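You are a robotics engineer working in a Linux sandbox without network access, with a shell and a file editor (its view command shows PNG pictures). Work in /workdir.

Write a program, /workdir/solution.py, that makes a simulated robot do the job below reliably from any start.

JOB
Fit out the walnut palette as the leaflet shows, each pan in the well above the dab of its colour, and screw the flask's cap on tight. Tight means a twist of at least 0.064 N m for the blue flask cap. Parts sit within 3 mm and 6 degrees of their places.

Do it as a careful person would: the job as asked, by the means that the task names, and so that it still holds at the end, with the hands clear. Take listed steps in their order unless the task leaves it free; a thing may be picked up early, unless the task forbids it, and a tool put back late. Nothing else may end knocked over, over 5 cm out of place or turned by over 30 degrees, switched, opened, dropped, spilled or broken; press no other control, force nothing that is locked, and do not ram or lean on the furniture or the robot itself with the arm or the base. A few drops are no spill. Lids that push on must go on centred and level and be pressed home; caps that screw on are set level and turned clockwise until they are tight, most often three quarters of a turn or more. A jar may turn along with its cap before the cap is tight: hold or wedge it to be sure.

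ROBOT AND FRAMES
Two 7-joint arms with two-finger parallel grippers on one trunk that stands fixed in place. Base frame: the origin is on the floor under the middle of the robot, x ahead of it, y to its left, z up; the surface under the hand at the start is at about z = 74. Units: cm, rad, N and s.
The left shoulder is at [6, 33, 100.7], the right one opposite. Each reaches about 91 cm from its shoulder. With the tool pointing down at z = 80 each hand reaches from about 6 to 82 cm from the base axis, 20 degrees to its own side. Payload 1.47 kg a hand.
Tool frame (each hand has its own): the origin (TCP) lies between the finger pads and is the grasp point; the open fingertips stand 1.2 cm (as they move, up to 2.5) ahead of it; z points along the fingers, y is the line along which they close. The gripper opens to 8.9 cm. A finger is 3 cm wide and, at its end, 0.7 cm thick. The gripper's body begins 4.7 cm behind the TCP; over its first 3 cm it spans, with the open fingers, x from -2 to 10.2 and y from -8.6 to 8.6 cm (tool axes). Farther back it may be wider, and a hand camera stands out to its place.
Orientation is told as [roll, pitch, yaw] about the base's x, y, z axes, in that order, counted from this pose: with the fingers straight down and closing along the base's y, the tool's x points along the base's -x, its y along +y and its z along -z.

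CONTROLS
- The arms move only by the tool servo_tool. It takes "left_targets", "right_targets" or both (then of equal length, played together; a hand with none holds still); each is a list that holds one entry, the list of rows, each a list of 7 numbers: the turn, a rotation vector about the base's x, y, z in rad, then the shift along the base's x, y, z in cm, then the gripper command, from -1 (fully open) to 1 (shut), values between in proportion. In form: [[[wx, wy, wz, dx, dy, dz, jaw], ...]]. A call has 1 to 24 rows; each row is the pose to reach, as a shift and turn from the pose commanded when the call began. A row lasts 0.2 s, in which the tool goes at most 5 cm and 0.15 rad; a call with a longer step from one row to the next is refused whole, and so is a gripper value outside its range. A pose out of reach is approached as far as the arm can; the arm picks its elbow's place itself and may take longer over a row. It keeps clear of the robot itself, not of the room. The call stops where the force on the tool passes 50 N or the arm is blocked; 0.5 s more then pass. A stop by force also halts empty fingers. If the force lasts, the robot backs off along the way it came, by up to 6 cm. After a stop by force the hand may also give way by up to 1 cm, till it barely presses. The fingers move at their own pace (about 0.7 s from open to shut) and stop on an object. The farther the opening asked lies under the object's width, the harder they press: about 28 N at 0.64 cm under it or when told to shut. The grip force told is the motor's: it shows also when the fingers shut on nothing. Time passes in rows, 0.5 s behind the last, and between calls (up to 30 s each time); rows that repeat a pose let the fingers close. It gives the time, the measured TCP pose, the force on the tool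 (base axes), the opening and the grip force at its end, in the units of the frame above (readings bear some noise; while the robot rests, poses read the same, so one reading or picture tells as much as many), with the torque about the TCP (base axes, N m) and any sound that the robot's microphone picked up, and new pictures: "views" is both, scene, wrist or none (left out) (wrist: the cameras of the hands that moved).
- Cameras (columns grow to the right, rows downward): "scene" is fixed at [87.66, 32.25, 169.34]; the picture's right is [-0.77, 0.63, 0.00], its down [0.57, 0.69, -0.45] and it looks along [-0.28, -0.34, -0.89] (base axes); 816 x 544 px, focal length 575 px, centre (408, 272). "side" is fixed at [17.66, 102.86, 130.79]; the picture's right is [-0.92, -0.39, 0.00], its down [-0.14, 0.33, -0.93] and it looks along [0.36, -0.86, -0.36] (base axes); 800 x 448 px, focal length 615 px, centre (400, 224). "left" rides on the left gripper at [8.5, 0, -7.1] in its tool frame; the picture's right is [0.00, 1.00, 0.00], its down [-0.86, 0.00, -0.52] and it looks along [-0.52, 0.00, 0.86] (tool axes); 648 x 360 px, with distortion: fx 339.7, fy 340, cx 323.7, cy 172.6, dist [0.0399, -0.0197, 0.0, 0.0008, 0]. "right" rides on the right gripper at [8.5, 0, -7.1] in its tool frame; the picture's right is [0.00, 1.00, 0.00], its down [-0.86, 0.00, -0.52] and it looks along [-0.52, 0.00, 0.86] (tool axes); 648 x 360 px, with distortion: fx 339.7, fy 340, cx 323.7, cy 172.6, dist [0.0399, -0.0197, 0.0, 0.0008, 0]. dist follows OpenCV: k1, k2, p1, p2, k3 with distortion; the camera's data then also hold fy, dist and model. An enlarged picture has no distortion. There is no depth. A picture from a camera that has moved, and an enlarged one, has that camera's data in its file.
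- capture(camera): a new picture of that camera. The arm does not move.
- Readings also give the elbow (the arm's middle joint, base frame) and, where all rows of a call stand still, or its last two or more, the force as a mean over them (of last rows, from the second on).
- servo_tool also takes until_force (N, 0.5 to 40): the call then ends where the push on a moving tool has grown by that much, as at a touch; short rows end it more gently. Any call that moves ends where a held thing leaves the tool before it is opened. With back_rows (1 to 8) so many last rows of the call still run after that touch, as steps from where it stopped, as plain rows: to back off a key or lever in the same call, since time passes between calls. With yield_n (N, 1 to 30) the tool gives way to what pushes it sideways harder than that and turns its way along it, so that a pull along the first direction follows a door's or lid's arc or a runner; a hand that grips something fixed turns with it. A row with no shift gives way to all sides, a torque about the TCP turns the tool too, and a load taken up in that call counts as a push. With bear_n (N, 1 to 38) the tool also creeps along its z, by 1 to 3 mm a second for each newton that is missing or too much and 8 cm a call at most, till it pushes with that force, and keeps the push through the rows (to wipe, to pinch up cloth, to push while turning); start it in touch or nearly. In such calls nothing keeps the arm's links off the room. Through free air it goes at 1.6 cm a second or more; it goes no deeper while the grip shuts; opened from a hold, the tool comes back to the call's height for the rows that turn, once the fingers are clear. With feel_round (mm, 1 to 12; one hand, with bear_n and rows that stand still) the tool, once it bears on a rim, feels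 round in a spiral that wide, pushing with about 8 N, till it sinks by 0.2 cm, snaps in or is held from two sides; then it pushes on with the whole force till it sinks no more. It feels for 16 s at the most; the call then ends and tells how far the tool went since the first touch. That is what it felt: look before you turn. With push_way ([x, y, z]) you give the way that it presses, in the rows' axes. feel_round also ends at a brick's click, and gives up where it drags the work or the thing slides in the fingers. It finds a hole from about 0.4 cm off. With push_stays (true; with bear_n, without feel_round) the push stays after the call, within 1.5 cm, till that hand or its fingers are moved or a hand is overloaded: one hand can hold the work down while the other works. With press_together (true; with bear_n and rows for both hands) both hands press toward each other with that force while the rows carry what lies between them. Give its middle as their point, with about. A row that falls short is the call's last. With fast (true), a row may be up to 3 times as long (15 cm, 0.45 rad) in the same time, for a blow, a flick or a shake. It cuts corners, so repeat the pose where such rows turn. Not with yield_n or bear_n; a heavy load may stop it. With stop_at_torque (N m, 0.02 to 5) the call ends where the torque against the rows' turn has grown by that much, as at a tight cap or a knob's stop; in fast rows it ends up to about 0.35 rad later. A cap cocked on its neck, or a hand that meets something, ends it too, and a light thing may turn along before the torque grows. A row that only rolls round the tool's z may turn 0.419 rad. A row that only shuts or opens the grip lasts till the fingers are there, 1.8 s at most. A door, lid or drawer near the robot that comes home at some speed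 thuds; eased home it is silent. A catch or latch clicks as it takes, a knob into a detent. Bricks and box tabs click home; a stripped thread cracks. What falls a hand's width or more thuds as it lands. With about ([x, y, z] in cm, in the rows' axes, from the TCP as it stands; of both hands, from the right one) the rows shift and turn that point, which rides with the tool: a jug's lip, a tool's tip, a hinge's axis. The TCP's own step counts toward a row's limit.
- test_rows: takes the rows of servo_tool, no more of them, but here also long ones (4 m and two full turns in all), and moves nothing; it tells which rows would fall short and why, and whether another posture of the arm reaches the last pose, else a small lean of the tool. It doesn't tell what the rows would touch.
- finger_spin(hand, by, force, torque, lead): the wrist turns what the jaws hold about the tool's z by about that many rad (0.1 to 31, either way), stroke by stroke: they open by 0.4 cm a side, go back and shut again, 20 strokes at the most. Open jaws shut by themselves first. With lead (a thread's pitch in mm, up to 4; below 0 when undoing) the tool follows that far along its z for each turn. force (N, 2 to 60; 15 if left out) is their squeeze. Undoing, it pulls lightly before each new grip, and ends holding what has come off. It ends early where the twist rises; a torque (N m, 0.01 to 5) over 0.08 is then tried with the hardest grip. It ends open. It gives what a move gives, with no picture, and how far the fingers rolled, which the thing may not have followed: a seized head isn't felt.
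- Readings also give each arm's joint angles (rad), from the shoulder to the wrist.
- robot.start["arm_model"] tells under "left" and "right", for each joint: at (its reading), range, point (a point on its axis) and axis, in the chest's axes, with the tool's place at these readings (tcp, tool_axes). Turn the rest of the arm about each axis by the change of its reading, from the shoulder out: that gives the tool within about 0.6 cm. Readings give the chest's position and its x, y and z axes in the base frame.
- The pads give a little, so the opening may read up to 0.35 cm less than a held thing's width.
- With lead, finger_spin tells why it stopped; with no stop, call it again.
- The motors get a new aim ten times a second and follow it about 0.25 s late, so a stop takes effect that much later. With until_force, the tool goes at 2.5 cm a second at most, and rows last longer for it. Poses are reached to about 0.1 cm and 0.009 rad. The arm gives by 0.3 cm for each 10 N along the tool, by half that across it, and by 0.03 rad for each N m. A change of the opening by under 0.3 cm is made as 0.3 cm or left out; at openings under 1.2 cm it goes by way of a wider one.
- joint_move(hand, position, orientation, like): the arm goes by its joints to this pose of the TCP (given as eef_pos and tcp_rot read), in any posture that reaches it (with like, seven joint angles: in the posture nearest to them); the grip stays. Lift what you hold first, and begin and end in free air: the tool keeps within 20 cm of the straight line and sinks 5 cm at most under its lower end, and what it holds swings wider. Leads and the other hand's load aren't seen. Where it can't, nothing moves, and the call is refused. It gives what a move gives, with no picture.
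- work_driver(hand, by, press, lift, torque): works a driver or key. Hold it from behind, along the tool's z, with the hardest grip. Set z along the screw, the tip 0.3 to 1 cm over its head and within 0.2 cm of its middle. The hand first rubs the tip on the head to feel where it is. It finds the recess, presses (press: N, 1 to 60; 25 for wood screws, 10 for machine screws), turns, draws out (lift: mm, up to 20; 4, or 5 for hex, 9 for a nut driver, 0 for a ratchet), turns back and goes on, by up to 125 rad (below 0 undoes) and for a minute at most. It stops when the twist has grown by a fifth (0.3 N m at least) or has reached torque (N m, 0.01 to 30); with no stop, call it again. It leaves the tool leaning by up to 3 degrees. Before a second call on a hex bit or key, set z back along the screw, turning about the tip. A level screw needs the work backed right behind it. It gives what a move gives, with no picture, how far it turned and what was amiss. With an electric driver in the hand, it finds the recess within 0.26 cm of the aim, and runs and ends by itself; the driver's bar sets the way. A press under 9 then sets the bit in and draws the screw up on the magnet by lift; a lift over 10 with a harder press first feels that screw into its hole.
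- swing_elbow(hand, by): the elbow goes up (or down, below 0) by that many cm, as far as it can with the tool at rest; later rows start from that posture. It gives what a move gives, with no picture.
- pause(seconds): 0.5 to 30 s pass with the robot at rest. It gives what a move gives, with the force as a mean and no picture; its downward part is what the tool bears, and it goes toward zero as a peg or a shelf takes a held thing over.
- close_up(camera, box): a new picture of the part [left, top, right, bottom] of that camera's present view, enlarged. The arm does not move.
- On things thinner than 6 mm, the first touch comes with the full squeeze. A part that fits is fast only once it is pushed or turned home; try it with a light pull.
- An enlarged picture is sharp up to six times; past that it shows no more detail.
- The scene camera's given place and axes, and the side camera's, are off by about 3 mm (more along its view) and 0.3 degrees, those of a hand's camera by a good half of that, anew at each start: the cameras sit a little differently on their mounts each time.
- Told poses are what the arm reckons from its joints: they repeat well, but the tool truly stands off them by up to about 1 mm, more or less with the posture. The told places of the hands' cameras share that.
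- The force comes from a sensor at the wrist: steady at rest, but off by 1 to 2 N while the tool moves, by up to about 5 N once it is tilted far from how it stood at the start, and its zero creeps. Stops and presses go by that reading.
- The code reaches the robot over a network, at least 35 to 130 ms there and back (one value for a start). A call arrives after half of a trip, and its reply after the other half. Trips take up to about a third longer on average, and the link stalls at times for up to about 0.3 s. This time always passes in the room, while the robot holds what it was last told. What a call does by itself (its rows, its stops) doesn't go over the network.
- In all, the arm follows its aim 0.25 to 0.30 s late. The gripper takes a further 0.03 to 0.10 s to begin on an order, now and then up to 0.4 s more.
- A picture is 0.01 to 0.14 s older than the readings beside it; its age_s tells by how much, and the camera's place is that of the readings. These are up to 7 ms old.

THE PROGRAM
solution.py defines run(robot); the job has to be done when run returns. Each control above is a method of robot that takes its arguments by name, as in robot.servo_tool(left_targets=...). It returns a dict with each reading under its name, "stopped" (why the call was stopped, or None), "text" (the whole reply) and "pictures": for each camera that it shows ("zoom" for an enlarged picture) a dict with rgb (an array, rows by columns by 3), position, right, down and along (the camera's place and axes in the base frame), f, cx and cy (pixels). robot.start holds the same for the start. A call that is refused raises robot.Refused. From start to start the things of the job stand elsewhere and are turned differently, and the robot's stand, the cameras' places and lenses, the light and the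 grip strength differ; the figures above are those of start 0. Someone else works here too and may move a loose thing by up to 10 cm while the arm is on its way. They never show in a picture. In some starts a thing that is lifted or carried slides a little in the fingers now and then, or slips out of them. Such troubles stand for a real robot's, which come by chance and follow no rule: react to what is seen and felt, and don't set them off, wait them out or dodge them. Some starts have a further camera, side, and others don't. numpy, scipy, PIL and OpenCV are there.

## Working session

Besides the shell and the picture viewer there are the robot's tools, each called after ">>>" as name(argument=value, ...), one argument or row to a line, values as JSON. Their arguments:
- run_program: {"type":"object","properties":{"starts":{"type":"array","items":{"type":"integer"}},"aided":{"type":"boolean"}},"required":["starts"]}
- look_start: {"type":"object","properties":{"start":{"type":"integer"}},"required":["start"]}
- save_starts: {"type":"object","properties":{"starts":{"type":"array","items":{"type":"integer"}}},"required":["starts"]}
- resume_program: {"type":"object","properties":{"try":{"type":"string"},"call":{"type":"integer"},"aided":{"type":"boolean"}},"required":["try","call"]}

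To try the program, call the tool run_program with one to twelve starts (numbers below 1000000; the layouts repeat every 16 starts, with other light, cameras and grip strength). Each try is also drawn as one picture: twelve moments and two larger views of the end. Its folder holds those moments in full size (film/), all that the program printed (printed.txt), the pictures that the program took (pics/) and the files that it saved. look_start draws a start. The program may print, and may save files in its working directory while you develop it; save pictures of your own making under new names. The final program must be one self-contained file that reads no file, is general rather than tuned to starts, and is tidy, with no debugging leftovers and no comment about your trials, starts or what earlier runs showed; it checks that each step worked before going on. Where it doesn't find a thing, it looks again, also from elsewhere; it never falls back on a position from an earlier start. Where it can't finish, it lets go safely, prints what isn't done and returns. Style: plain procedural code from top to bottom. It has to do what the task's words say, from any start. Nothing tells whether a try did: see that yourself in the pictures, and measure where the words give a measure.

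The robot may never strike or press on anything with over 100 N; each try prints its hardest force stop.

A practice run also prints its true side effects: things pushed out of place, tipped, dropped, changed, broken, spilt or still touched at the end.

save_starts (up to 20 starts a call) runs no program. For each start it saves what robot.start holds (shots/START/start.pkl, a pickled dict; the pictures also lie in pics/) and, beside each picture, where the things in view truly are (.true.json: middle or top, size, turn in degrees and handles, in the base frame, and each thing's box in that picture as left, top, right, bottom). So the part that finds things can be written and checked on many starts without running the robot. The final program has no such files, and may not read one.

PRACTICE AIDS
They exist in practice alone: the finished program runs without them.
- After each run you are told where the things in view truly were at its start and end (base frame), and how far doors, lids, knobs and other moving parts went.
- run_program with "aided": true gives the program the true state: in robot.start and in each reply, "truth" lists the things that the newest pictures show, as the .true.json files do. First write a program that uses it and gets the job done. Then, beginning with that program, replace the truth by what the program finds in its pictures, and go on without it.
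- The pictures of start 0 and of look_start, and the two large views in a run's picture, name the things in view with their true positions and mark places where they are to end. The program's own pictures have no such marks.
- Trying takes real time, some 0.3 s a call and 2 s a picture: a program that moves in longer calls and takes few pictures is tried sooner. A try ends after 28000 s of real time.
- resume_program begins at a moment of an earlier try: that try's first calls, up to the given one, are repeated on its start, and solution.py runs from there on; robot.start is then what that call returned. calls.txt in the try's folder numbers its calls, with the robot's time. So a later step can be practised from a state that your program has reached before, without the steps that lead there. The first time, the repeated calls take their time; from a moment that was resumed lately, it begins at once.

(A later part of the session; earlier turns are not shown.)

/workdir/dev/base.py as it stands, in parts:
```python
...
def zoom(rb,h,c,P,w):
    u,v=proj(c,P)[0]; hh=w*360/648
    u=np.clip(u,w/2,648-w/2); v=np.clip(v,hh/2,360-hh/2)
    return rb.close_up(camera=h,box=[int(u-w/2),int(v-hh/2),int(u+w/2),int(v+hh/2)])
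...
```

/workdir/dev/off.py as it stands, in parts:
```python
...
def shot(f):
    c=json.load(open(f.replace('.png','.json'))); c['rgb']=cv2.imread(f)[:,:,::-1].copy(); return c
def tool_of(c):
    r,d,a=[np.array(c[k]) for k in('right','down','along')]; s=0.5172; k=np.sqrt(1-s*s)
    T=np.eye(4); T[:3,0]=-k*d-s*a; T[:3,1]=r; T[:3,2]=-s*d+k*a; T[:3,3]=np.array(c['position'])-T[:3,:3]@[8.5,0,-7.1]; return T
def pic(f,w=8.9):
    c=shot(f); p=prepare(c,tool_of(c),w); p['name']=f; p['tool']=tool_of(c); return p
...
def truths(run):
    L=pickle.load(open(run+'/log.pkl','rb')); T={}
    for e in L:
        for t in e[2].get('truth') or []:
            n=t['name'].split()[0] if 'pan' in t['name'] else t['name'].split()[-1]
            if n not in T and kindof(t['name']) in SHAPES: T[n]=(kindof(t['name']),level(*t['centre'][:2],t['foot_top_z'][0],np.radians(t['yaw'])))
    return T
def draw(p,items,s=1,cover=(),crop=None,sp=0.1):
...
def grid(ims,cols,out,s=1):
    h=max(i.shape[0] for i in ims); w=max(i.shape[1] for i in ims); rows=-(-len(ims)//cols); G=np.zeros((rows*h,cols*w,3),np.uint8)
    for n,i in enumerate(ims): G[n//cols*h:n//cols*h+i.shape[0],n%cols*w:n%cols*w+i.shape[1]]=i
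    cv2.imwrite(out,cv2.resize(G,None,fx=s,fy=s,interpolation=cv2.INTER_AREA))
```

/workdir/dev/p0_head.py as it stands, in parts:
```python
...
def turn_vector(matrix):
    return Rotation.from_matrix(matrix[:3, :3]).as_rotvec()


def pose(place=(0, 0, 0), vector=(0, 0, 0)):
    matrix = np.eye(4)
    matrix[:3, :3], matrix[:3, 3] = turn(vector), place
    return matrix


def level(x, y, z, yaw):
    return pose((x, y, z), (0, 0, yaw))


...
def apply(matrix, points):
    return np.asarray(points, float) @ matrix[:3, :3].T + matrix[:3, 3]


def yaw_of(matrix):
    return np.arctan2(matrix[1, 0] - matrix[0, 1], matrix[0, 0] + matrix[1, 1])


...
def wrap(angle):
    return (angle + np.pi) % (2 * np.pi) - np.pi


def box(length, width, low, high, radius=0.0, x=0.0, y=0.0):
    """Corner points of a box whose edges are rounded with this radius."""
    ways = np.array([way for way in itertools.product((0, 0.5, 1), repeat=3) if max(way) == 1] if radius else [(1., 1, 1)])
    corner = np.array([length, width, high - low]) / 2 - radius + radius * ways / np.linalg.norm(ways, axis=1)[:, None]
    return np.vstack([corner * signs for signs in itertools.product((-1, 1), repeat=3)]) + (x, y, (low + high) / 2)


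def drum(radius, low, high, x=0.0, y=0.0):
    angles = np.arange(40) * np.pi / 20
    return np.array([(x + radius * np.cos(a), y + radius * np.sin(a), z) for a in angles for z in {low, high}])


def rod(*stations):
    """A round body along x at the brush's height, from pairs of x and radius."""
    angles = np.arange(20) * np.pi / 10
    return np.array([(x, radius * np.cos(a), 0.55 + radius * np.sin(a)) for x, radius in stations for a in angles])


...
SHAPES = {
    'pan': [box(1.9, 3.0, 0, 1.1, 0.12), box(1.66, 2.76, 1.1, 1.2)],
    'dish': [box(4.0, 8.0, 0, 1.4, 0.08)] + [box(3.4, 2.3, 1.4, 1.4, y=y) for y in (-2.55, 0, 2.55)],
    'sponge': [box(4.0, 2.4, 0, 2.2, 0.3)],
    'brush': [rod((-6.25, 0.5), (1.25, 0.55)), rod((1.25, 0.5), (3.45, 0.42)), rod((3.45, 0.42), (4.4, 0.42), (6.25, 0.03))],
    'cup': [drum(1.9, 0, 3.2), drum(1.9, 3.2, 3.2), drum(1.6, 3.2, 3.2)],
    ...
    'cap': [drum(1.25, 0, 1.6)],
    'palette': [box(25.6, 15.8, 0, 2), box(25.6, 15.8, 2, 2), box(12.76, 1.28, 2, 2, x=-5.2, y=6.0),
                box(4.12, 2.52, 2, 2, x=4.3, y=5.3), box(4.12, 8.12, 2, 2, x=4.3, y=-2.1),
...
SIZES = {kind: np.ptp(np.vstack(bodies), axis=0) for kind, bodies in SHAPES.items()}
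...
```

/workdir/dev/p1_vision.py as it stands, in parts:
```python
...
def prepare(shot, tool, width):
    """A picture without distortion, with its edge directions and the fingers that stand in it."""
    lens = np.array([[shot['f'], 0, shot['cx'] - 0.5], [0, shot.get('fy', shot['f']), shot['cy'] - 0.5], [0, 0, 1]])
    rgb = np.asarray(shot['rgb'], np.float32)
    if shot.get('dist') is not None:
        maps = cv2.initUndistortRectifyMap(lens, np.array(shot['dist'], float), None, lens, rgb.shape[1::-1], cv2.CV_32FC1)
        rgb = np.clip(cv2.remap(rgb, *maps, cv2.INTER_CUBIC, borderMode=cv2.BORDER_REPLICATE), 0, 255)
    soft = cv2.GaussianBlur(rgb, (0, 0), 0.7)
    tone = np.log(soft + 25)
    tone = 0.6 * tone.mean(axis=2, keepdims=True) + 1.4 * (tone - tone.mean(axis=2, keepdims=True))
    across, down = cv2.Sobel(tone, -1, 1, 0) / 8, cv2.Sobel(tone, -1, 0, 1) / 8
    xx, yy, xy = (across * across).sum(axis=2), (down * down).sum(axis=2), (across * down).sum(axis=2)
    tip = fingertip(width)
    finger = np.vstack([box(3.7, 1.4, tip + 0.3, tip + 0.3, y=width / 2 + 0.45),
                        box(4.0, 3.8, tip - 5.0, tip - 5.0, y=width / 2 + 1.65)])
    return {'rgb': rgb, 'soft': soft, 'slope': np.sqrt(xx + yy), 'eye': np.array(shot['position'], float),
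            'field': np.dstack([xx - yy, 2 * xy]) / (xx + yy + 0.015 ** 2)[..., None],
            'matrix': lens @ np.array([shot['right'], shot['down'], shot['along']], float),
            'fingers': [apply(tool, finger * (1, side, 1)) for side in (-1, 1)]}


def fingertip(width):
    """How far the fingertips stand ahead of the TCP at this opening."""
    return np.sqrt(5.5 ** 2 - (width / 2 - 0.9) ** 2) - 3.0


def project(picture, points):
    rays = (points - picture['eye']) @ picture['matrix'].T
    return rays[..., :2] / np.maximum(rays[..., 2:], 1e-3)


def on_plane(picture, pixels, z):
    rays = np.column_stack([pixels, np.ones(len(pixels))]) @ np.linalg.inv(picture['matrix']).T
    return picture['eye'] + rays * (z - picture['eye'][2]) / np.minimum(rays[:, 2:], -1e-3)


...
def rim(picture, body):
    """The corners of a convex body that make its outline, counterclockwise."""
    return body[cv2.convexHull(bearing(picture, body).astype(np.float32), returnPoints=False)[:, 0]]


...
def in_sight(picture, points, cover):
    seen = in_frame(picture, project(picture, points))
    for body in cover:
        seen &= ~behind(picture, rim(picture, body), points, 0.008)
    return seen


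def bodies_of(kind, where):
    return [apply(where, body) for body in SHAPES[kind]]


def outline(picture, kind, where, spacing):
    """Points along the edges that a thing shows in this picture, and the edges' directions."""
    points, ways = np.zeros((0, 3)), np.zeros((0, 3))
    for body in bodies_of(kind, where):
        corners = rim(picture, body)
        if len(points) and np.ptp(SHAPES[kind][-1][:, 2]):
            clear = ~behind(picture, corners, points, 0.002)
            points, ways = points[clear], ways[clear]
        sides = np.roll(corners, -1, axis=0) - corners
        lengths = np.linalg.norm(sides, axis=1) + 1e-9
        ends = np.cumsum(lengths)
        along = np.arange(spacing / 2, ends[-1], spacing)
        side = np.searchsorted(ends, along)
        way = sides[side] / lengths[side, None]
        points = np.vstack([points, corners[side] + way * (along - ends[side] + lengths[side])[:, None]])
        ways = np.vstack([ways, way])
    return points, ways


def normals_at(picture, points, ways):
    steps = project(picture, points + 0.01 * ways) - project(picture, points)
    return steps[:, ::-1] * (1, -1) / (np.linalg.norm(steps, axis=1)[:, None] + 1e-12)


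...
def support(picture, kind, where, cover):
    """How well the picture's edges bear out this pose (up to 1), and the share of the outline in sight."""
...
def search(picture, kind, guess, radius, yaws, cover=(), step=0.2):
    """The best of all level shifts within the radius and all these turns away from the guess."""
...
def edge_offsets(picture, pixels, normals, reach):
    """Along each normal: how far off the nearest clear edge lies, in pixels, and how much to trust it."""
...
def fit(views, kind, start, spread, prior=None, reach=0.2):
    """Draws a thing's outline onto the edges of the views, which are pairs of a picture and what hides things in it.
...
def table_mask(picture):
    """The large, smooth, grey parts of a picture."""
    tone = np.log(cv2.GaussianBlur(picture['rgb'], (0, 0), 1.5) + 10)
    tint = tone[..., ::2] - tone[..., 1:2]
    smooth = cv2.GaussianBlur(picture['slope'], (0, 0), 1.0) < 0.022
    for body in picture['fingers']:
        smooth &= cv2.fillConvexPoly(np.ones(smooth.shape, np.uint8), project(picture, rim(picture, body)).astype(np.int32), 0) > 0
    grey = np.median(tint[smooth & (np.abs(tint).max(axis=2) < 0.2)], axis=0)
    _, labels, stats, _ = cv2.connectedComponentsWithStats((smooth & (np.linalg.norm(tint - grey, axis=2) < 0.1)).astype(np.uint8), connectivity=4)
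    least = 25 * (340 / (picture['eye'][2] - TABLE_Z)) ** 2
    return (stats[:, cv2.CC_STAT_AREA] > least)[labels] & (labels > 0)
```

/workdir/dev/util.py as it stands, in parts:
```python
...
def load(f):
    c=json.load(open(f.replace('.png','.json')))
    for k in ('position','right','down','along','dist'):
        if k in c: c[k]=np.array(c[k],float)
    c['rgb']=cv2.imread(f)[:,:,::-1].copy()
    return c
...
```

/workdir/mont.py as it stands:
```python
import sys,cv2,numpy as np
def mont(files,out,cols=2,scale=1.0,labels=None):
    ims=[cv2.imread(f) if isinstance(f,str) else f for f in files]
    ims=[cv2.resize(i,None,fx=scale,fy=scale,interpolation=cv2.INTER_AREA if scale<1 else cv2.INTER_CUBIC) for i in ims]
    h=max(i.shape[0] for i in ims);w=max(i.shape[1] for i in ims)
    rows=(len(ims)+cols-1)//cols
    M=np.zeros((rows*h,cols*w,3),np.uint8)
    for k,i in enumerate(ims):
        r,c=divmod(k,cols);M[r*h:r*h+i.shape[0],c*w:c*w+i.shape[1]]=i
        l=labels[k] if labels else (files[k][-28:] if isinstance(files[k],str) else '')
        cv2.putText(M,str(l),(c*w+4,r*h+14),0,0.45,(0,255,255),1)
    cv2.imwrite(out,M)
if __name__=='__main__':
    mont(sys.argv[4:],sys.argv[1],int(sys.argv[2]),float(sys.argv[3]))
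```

View /workdir/tmp/a.png

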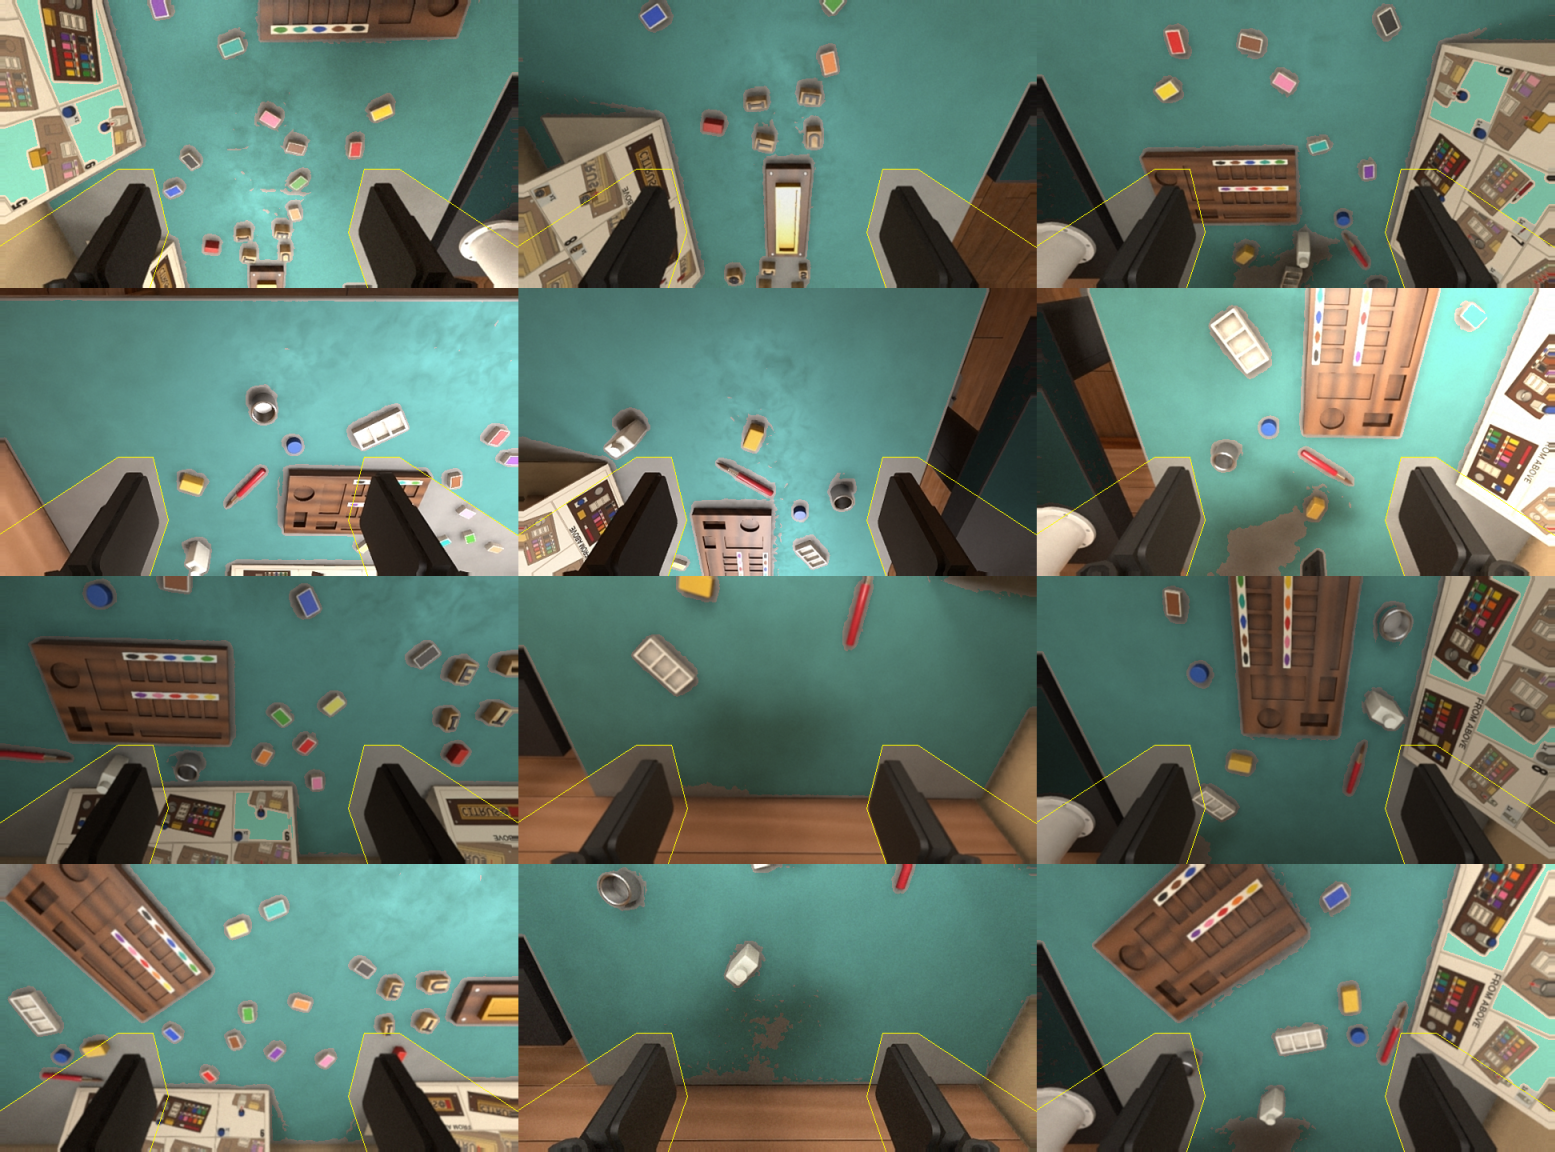

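```bash
cd /workdir && python3 - <<'E'
import re
s=open('dev/p1_vision.py').read()
s=s.replace("""    finger = np.vstack([box(3.7, 1.4, tip + 0.3, tip + 0.3, y=width / 2 + 0.45),
                        box(4.0, 3.8, tip - 5.0, tip - 5.0, y=width / 2 + 1.65)])""","""    knuckle = max(2.0, 3.6 - width / 4)
    finger = np.vstack([box(3.3, 1.3, tip + 0.2, tip + 0.2, y=width / 2 + 0.45),
                        box(3.6, knuckle, tip - 5.0, tip - 5.0, y=width / 2 - 0.2 + knuckle / 2)])""")
i=s.index("    grey = np.median(tint")
s=s[:i]+'''    plain = smooth & (np.abs(tint).max(axis=2) < 0.2)
    grey, light = np.median(tint[plain], axis=0), np.median(tone[plain])
    off = np.linalg.norm(tint - grey, axis=2)
    count, labels, stats, _ = cv2.connectedComponentsWithStats((smooth & (off < 0.18)).astype(np.uint8), connectivity=4)
    least = 40 * (340 / (picture['eye'][2] - TABLE_Z)) ** 2
    table = np.zeros(smooth.shape, bool)
    for label in np.flatnonzero(stats[1:, cv2.CC_STAT_AREA] > least) + 1:
        part = labels == label
        if np.percentile(off[part], 20) < 0.05 and np.percentile(tone[part], 80) > light - 0.8:
            table |= part
    return table
'''
s=s.replace("count, labels, stats","_, labels, stats")
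open('dev/p1_vision.py','w').write(s)
E
cat > tmp/x2.py <<'E'
exec(open('/workdir/dev/off.py').read())
ims=[]; got={}
for run in sorted(glob.glob('runs/009_*')):
    T=truths(run)
    for f in sorted(glob.glob(run+'/pics/*zoom.png')):
        p=pic(f); c=on_plane(p,np.array([[324,180.]]),74.6)[0]
        n=min(T,key=lambda n:np.linalg.norm(T[n][1][:2,3]-c[:2]) if n!='palette' else 99); k,W=T[n]
        if got.get(k,0)>=4: continue
        got[k]=got.get(k,0)+1
        t=time.time(); sc,G=search(p,k,W,0.6,[-.1,0,.1],step=0.1); F=fit([(p,p['fingers'])],k,G,(1,1,.2,.003,.003,.3))
        print(run[-2:],n,'%.2f'%sc,np.array(support(p,k,F,p['fingers'])),F[:3,3]-W[:3,3],'%.3f %.2fs'%(wrap(yaw_of(F)-yaw_of(W)),time.time()-t))
        ims.append((k,draw(p,[(k,F)],1,crop=(apply(F,[0,0,SIZES[k][2]/2]),190,165))))
ims.sort(key=lambda a:a[0])
grid([i for _,i in ims],4,'tmp/a.png',1)
E
python3 tmp/x2.py
```

```text
17 brush 0.61 [0.701 0.872] [-0.025 -0.293  0.618] 0.004 0.03s
17 dish 0.70 [0.881 0.993] [ 0.029 -0.241 -0.345] -0.003 0.05s
17 flask 0.65 [0.821 1.   ] [ 0.066 -0.213 -0.167] 0.006 0.02s
17 yellow 0.80 [0.948 1.   ] [0.072 0.037 0.222] 0.008 0.02s
17 orange 0.80 [0.895 1.   ] [0.07  0.137 0.185] 0.014 0.02s
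18 flask 0.71 [0.837 1.   ] [0.048 0.206 0.253] 0.009 0.02s
18 cup 0.70 [0.851 1.   ] [-0.156  0.151  0.238] 0.071 0.03s
18 brush 0.65 [0.721 1.   ] [-0.263 -0.055  0.299] -0.003 0.03s
18 orange 0.77 [0.901 1.   ] [0.23  0.093 0.07 ] 0.000 0.02s
18 green 0.74 [0.894 1.   ] [0.123 0.173 0.085] 0.008 0.02s
19 sponge 0.84 [0.957 1.   ] [-0.045  0.09  -0.002] -0.001 0.02s
19 cup 0.73 [0.869 1.   ] [-0.002  0.013  0.042] -0.066 0.03s
19 brush 0.70 [0.724 1.   ] [-0.069 -0.038  0.175] 0.008 0.03s
20 flask 0.76 [0.834 1.   ] [0.008 0.057 0.146] -0.001 0.02s
20 dish 0.68 [0.813 0.993] [0.164 0.085 0.15 ] -0.005 0.04s
20 brush 0.64 [0.76  0.851] [ 0.063 -0.234  0.76 ] 0.014 0.02s
21 flask 0.65 [0.807 1.   ] [-0.031 -0.081 -0.101] 0.003 0.02s
21 dish 0.74 [0.831 1.   ] [ 0.158 -0.18  -0.115] -0.001 0.04s
21 cup 0.63 [0.833 1.   ] [ 0.041 -0.077  0.015] -0.110 0.03s
23 sponge 0.86 [0.976 1.   ] [-0.073 -0.331 -0.291] -0.008 0.02s
23 dish 0.62 [0.834 0.993] [-0.167 -0.299 -0.343] 0.001 0.04s
26 cup 0.72 [0.869 1.   ] [ 0.085 -0.176  0.018] -0.025 0.03s
27 sponge 0.90 [0.967 1.   ] [ 0.082 -0.25  -0.053] 0.001 0.02s
30 sponge 0.90 [0.976 1.   ] [-0.021 -0.009 -0.168] 0.006 0.02s
```

View /workdir/tmp/a.png

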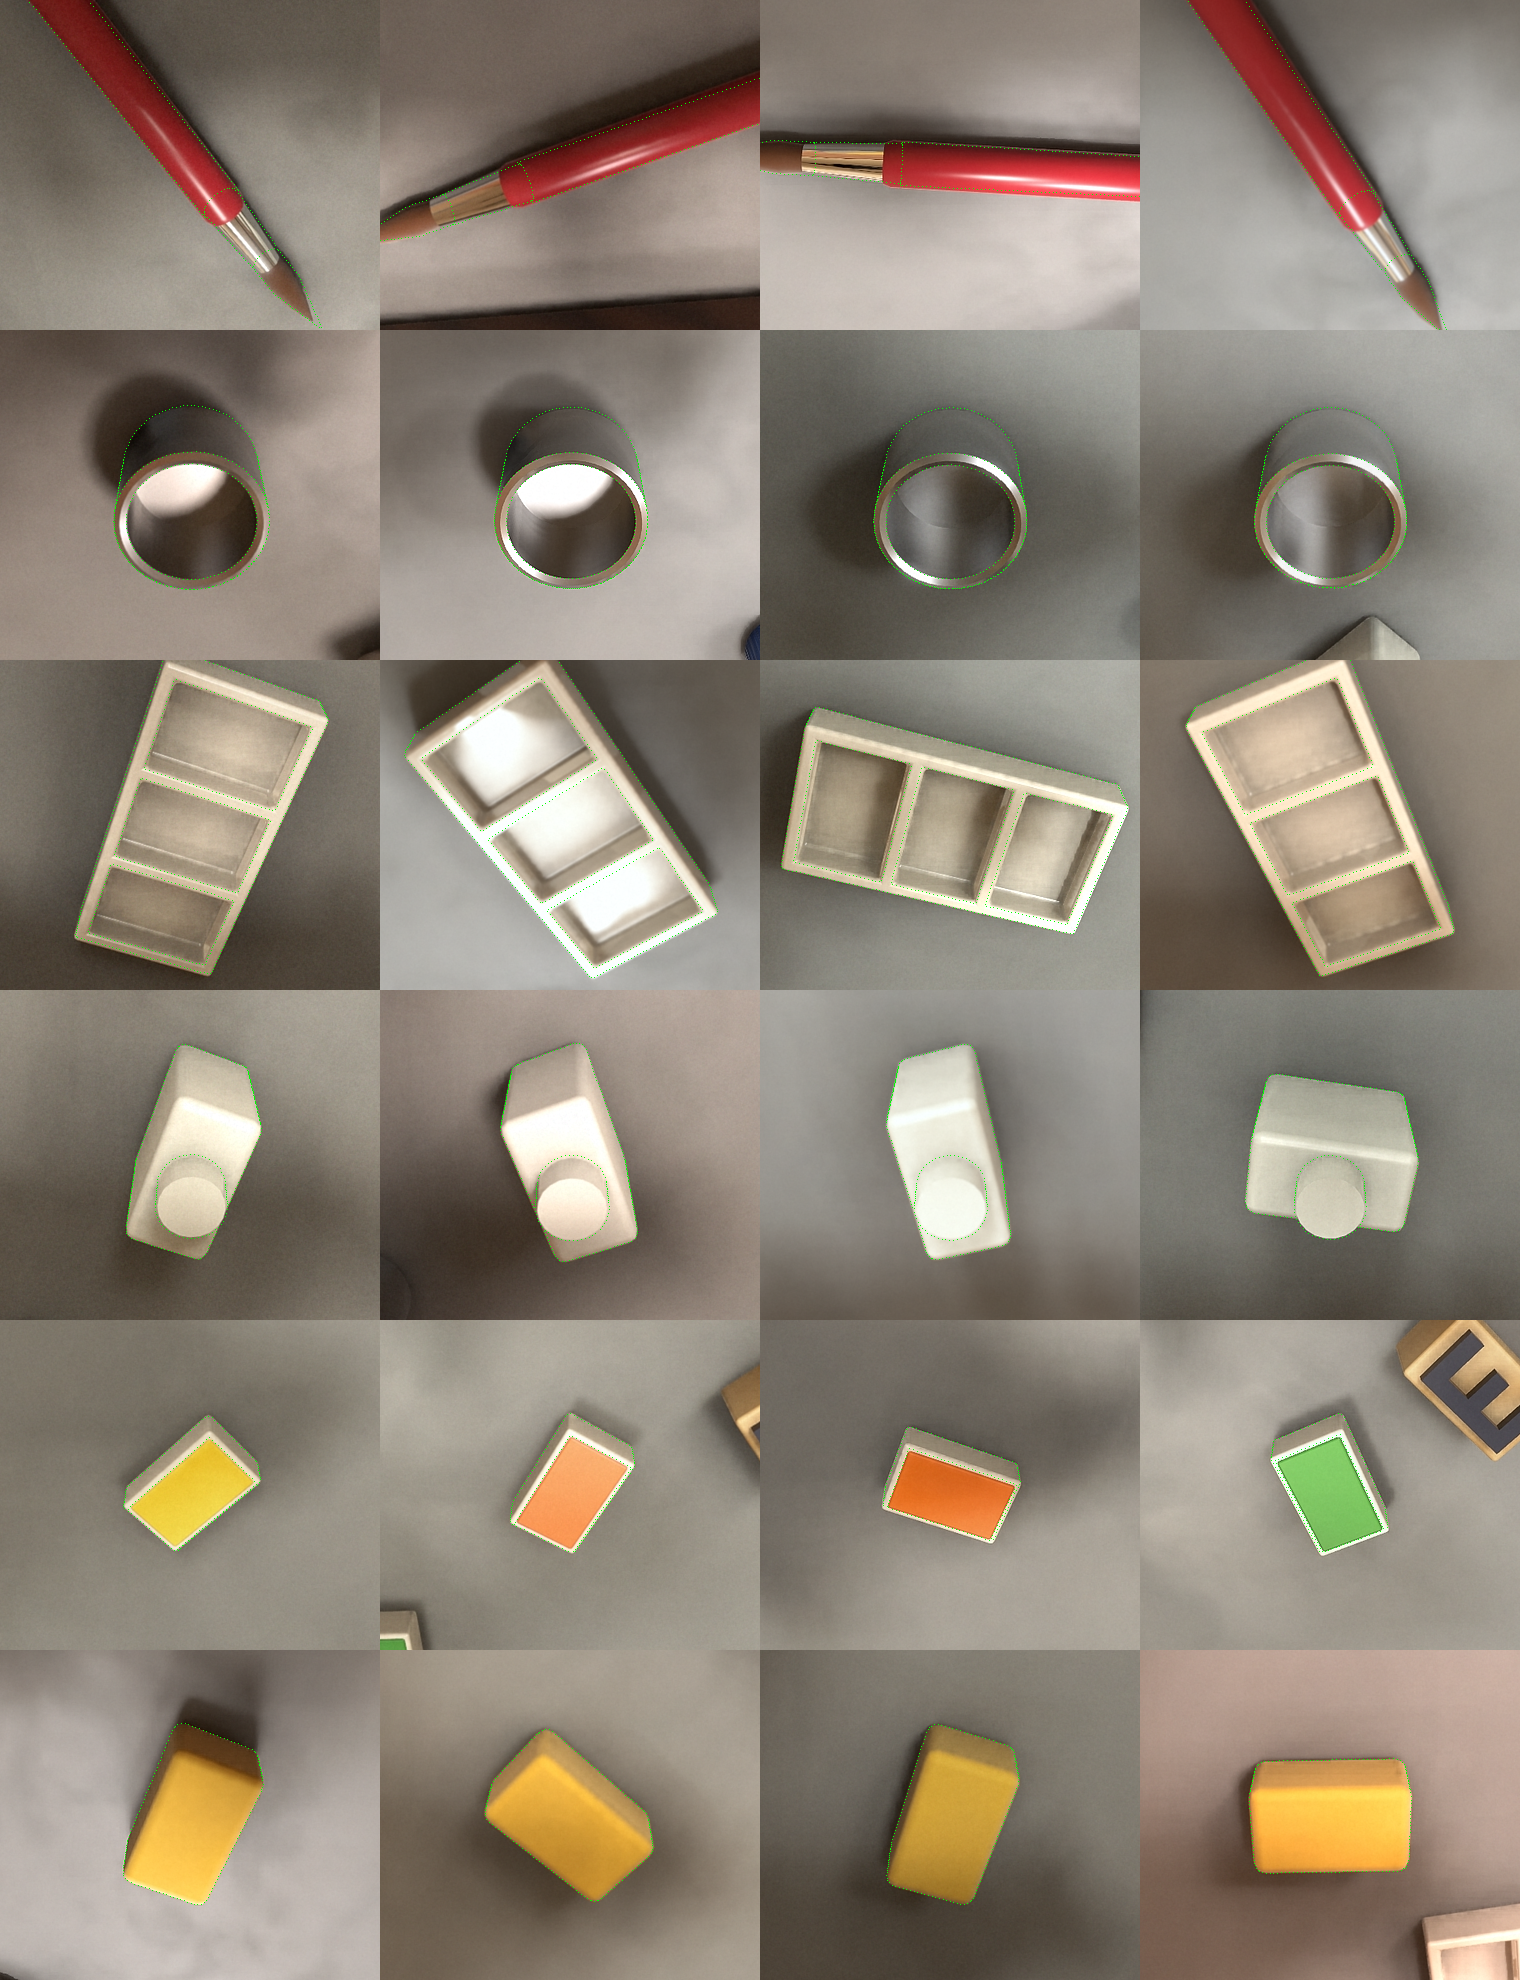

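```bash
cd /workdir && cat > tmp/x3.py <<'E'
exec(open('/workdir/dev/off.py').read())
from scipy.optimize import minimize
data={}
for run in sorted(glob.glob('runs/009_*'))+['runs/004_start0']:
    T=truths(run)
    if '004' in run: T['cap']=('cap',level(61.45,-49.6,74,0))
    for f in sorted(glob.glob(run+'/pics/*zoom.png')):
        c=shot(f)
        if c['position'][2]>100 or c['along'][2]>-0.7: continue
        p=pic(f); c=on_plane(p,np.array([[324,180.]]),74.6)[0]
        n=min(T,key=lambda n:np.linalg.norm(T[n][1][:2,3]-c[:2]) if n!='palette' else 99); k,W=T[n]
        if k not in sys.argv[1:]: continue
        if k=='brush':
            f2=sorted(g for g in glob.glob(run+'/pics/*t.png') if g<f)[-1]; p2=pic(f2)
        sc,G=search(p,k,W,0.6,[-.1,0,.1],step=0.1)
        V=[(p,p['fingers'])]+([(p2,p2['fingers'])] if k=='brush' else [])
        if sc>0.5: data.setdefault(k,[]).append([V,G,G])
M={
'pan':(lambda h,r,a,b,t:[box(1.9,3,0,h,r),box(a,b,h,t)],[1.1,.12,1.66,2.76,1.2]),
'dish':(lambda r,a,b,c,h:[box(4,8,0,h,r)]+[box(a,b,h,h,y=y) for y in(-c,0,c)],[.08,3.4,2.3,2.55,1.4]),
'sponge':(lambda r,h,w:[box(4,w,0,h,r)],[.3,2.2,2.4]),
'cup':(lambda h,a,b:[drum(1.9,0,h),drum(a,h,h),drum(b,h,h)],[3.2,1.9,1.6]),
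'flask':(lambda h,r,n,t,w:[box(w,4.4,0,h,r),drum(n,h,t),drum(n,t,t)],[5.2,.3,.9,6.4,2.4]),
'cap':(lambda h,r:[drum(1.25,0,h),drum(r,h,h)],[1.6,1.25]),
'brush':(lambda r0,r1,x1,r2,x2,r3,x3,r4,rt,x0:[rod((x0,r0),(-3,r1),(x1,r1)),rod((x1,r2),(x2,r3)),rod((x2,r3),(x3,r4),(6.25,rt))],[.55,.55,1.65,.45,3.8,.38,4.6,.4,.03,-6.25]),
}
for k in sys.argv[1:]:
    D=data[k][:14]; mk,x0=M[k]
    def cost(x,upd=False):
        SHAPES[k]=mk(*x); tot=0; zs=[]
        for d in D:
            V,G,G0=d; F=fit(V,k,G,(1,1,.15 if k=='brush' else .5,.002,.002,.3),prior=G0,reach=0.2 if upd else 0.08); p=V[0][0]
            if upd: d[1]=F
            zs.append(F[2,3]-74)
            for p,cv in V:
                P,w=outline(p,k,F,0.04); s=in_sight(p,P,cv); o,t=edge_offsets(p,project(p,P[s]),normals_at(p,P[s],w[s]),2.)
                tot+=np.mean(1-t*np.exp(-o*o/2))/len(V)
        if upd: print(k,len(D),np.array(x),'cost %.4f'%(tot/len(D)),'z %.3f +- %.3f'%(np.mean(zs),np.std(zs)),flush=True)
        return tot/len(D)
    x=np.array(x0,float); cost(x,True)
    for st in (0.04,0.02,0.01):
        best=cost(x)
        for rep in range(2 if st<.03 else 1):
          for i in range(len(x)):
            for sg in (1,-1):
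                ok=False
                while True:
                    y=x.copy(); y[i]+=sg*st
                    if y[i]<=0 and x[i]>0: break
                    c=cost(y)
                    if c<best: best,x,ok=c,y,True
                    else: break
                if ok: break
        cost(x,True)
E
export OMP_NUM_THREADS=1 OPENBLAS_NUM_THREADS=1; (python3 tmp/x3.py pan dish sponge cap > tmp/o1 2>&1 &  python3 tmp/x3.py cup flask brush > tmp/o2 2>&1; wait); cat tmp/o1 tmp/o2
```

```text
pan 14 [1.1  0.12 1.66 2.76 1.2 ] cost 0.2962 z -0.069 +- 0.294
pan 14 [1.18 0.08 1.62 2.72 1.16] cost 0.0890 z -0.074 +- 0.181
pan 14 [1.16 0.12 1.62 2.72 1.16] cost 0.0727 z 0.061 +- 0.191
pan 14 [1.16 0.12 1.62 2.72 1.16] cost 0.0727 z 0.061 +- 0.190
dish 10 [0.08 3.4  2.3  2.55 1.4 ] cost 0.3096 z -0.146 +- 0.175
dish 10 [0.04 3.36 2.22 2.55 1.28] cost 0.1922 z -0.002 +- 0.165
dish 10 [0.08 3.34 2.22 2.55 1.32] cost 0.1803 z -0.005 +- 0.167
dish 10 [0.08 3.34 2.22 2.55 1.32] cost 0.1803 z -0.005 +- 0.167
sponge 6 [0.3 2.2 2.4] cost 0.1207 z -0.029 +- 0.175
sponge 6 [0.34 2.16 2.4 ] cost 0.1079 z 0.154 +- 0.173
sponge 6 [0.34 2.18 2.4 ] cost 0.1060 z 0.119 +- 0.172
sponge 6 [0.34 2.18 2.4 ] cost 0.1062 z 0.119 +- 0.172
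cap 2 [1.6  1.25] cost 0.4979 z -0.131 +- 0.055
cap 2 [1.56 1.25] cost 0.4421 z -0.056 +- 0.017
cap 2 [1.46 1.25] cost 0.4049 z 0.130 +- 0.004
cap 2 [1.45 1.25] cost 0.4013 z 0.148 +- 0.001
cup 10 [3.2 1.9 1.6] cost 0.2386 z 0.004 +- 0.166
cup 10 [3.08 1.9  1.6 ] cost 0.2000 z 0.122 +- 0.171
cup 10 [3.04 1.9  1.6 ] cost 0.1959 z 0.171 +- 0.171
cup 10 [3.03 1.9  1.59] cost 0.1895 z 0.206 +- 0.171
flask 8 [5.2 0.3 0.9 6.4 2.4] cost 0.3196 z -0.076 +- 0.179
flask 8 [5.28 0.3  0.86 6.48 2.4 ] cost 0.1595 z -0.166 +- 0.174
flask 8 [5.28 0.3  0.86 6.48 2.4 ] cost 0.1596 z -0.166 +- 0.174
flask 8 [5.26 0.31 0.85 6.47 2.4 ] cost 0.1480 z -0.099 +- 0.177
brush 9 [ 0.55  0.55  1.65  0.45  3.8   0.38  4.6   0.4   0.03 -6.25] cost 0.4256 z 0.303 +- 0.084
brush 9 [ 0.59  0.59  1.73  0.49  3.76  0.34  4.6   0.4   0.03 -6.21] cost 0.3243 z 0.103 +- 0.191
brush 9 [ 0.59  0.59  1.73  0.51  3.74  0.36  4.62  0.4   0.03 -6.23] cost 0.3132 z 0.068 +- 0.204
brush 9 [ 0.59  0.59  1.71  0.52  3.72  0.36  4.63  0.4   0.03 -6.23] cost 0.3107 z 0.062 +- 0.209
```

```bash
cd /workdir && python3 - <<'E'
s=open('dev/p0_head.py').read()
i=s.index("    'pan': [box"); j=s.index("    'palette': [box")
s=s[:i]+"""    'pan': [box(1.9, 3.0, 0, 1.16, 0.12), box(1.62, 2.72, 1.16, 1.16)],
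    'dish': [box(4.0, 8.0, 0, 1.35, 0.08)] + [box(3.34, 2.22, 1.35, 1.35, y=y) for y in (-2.55, 0, 2.55)],
    'sponge': [box(4.0, 2.4, 0, 2.2, 0.33)],
    'brush': [rod((-6.25, 0.6), (1.73, 0.6)), rod((1.73, 0.52), (3.73, 0.36)), rod((3.73, 0.36), (4.6, 0.4), (6.25, 0.03))],
    'cup': [drum(1.9, 0, 3.2), drum(1.9, 3.2, 3.2), drum(1.6, 3.2, 3.2)],
    'flask': [box(2.4, 4.4, 0, 5.2, 0.3), drum(0.85, 5.2, 6.4), drum(0.85, 6.4, 6.4)],
    'cap': [drum(1.25, 0, 1.5)],
"""+s[j:]
s=s.replace("0.55 + radius","0.6 + radius")
open('dev/p0_head.py','w').write(s)
s=open('dev/p1_vision.py').read()
s=s.replace("    for body in bodies_of(kind, where):\n        corners = rim(picture, body)\n        if len(points) and np.ptp(SHAPES[kind][-1][:, 2]):","    for body in SHAPES[kind]:\n        corners = rim(picture, apply(where, body))\n        if len(points) and np.ptp(body[:, 2]):")
open('dev/p1_vision.py','w').write(s)
E
cat > tmp/x4.py <<'E'
exec(open('/workdir/dev/off.py').read())
L=pickle.load(open('runs/006_start0/log.pkl','rb')); T=truths('runs/006_start0')
ims=[]
for k,n,z,g,w,rel in (('pan','027','028',.7,3.0,0),('dish','062','063',.7,4,np.pi/2),('brush','094','095',.2,1.1,np.pi),('cup','108','109',1.6,3.8,0),('flask','123','124',3.2,2.4,np.pi/2),('cap','138','139',.4,2.5,0)):
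    p=pic(f'runs/006_start0/pics/{n}_right.png',w); q=pic(f'runs/006_start0/pics/{z}_zoom.png',w)
    tl=p['tool']; W=level(*tl[:2,3],tl[2,3]-fingertip(w)-g,yaw_of(tl@np.diag([-1,1,-1,1]))+rel)
    if k=='brush': W=W@pose((1.5,0,0))
    sc,G=search(p,k,W,0.6,[0],step=0.05)
    F=fit([(p,[]),(q,[])],k,G,(1,1,.3,.01,.01,.02))
    print(k,sc,support(q,k,F,[]),(np.linalg.inv(W)@F)[:3,3],turn_vector(np.linalg.inv(W)@F))
    ims.append(draw(q,[(k,F)],2,sp=0.07,crop=(apply(F,[0,0,SIZES[k][2]/2]) if k!='flask' else apply(F,[0,0,2]),330,290)))
grid(ims,3,'tmp/a.png',1)
E
python3 tmp/x4.py
```

```text
pan 0.903781241461976 (np.float64(0.8277639621208415), np.float64(1.0)) [0.071 0.053 0.227] [-0.001  0.046 -0.005]
dish 0.7241053525455222 (np.float64(0.7404782423930376), np.float64(0.62)) [ 0.054 -0.129  0.189] [0.003 0.002 0.   ]
brush 0.8825643629301085 (np.float64(0.7832117393618266), np.float64(0.48026315789473684)) [-0.006 -0.055  0.1  ] [ 0.    -0.012 -0.   ]
cup 0.793259905471494 (np.float64(0.8822075881384978), np.float64(0.6485148514851485)) [0.138 0.072 0.195] [-0.006 -0.014 -0.026]
flask 0.7180540936890195 (np.float64(0.9197402852826785), np.float64(0.4319526627218935)) [ 0.041 -0.158  0.24 ] [-0.009  0.002  0.006]
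cap 0.8700804271636453 (np.float64(0.9124260115595274), np.float64(1.0)) [0.177 0.058 0.064] [-0.     0.003  0.001]
```

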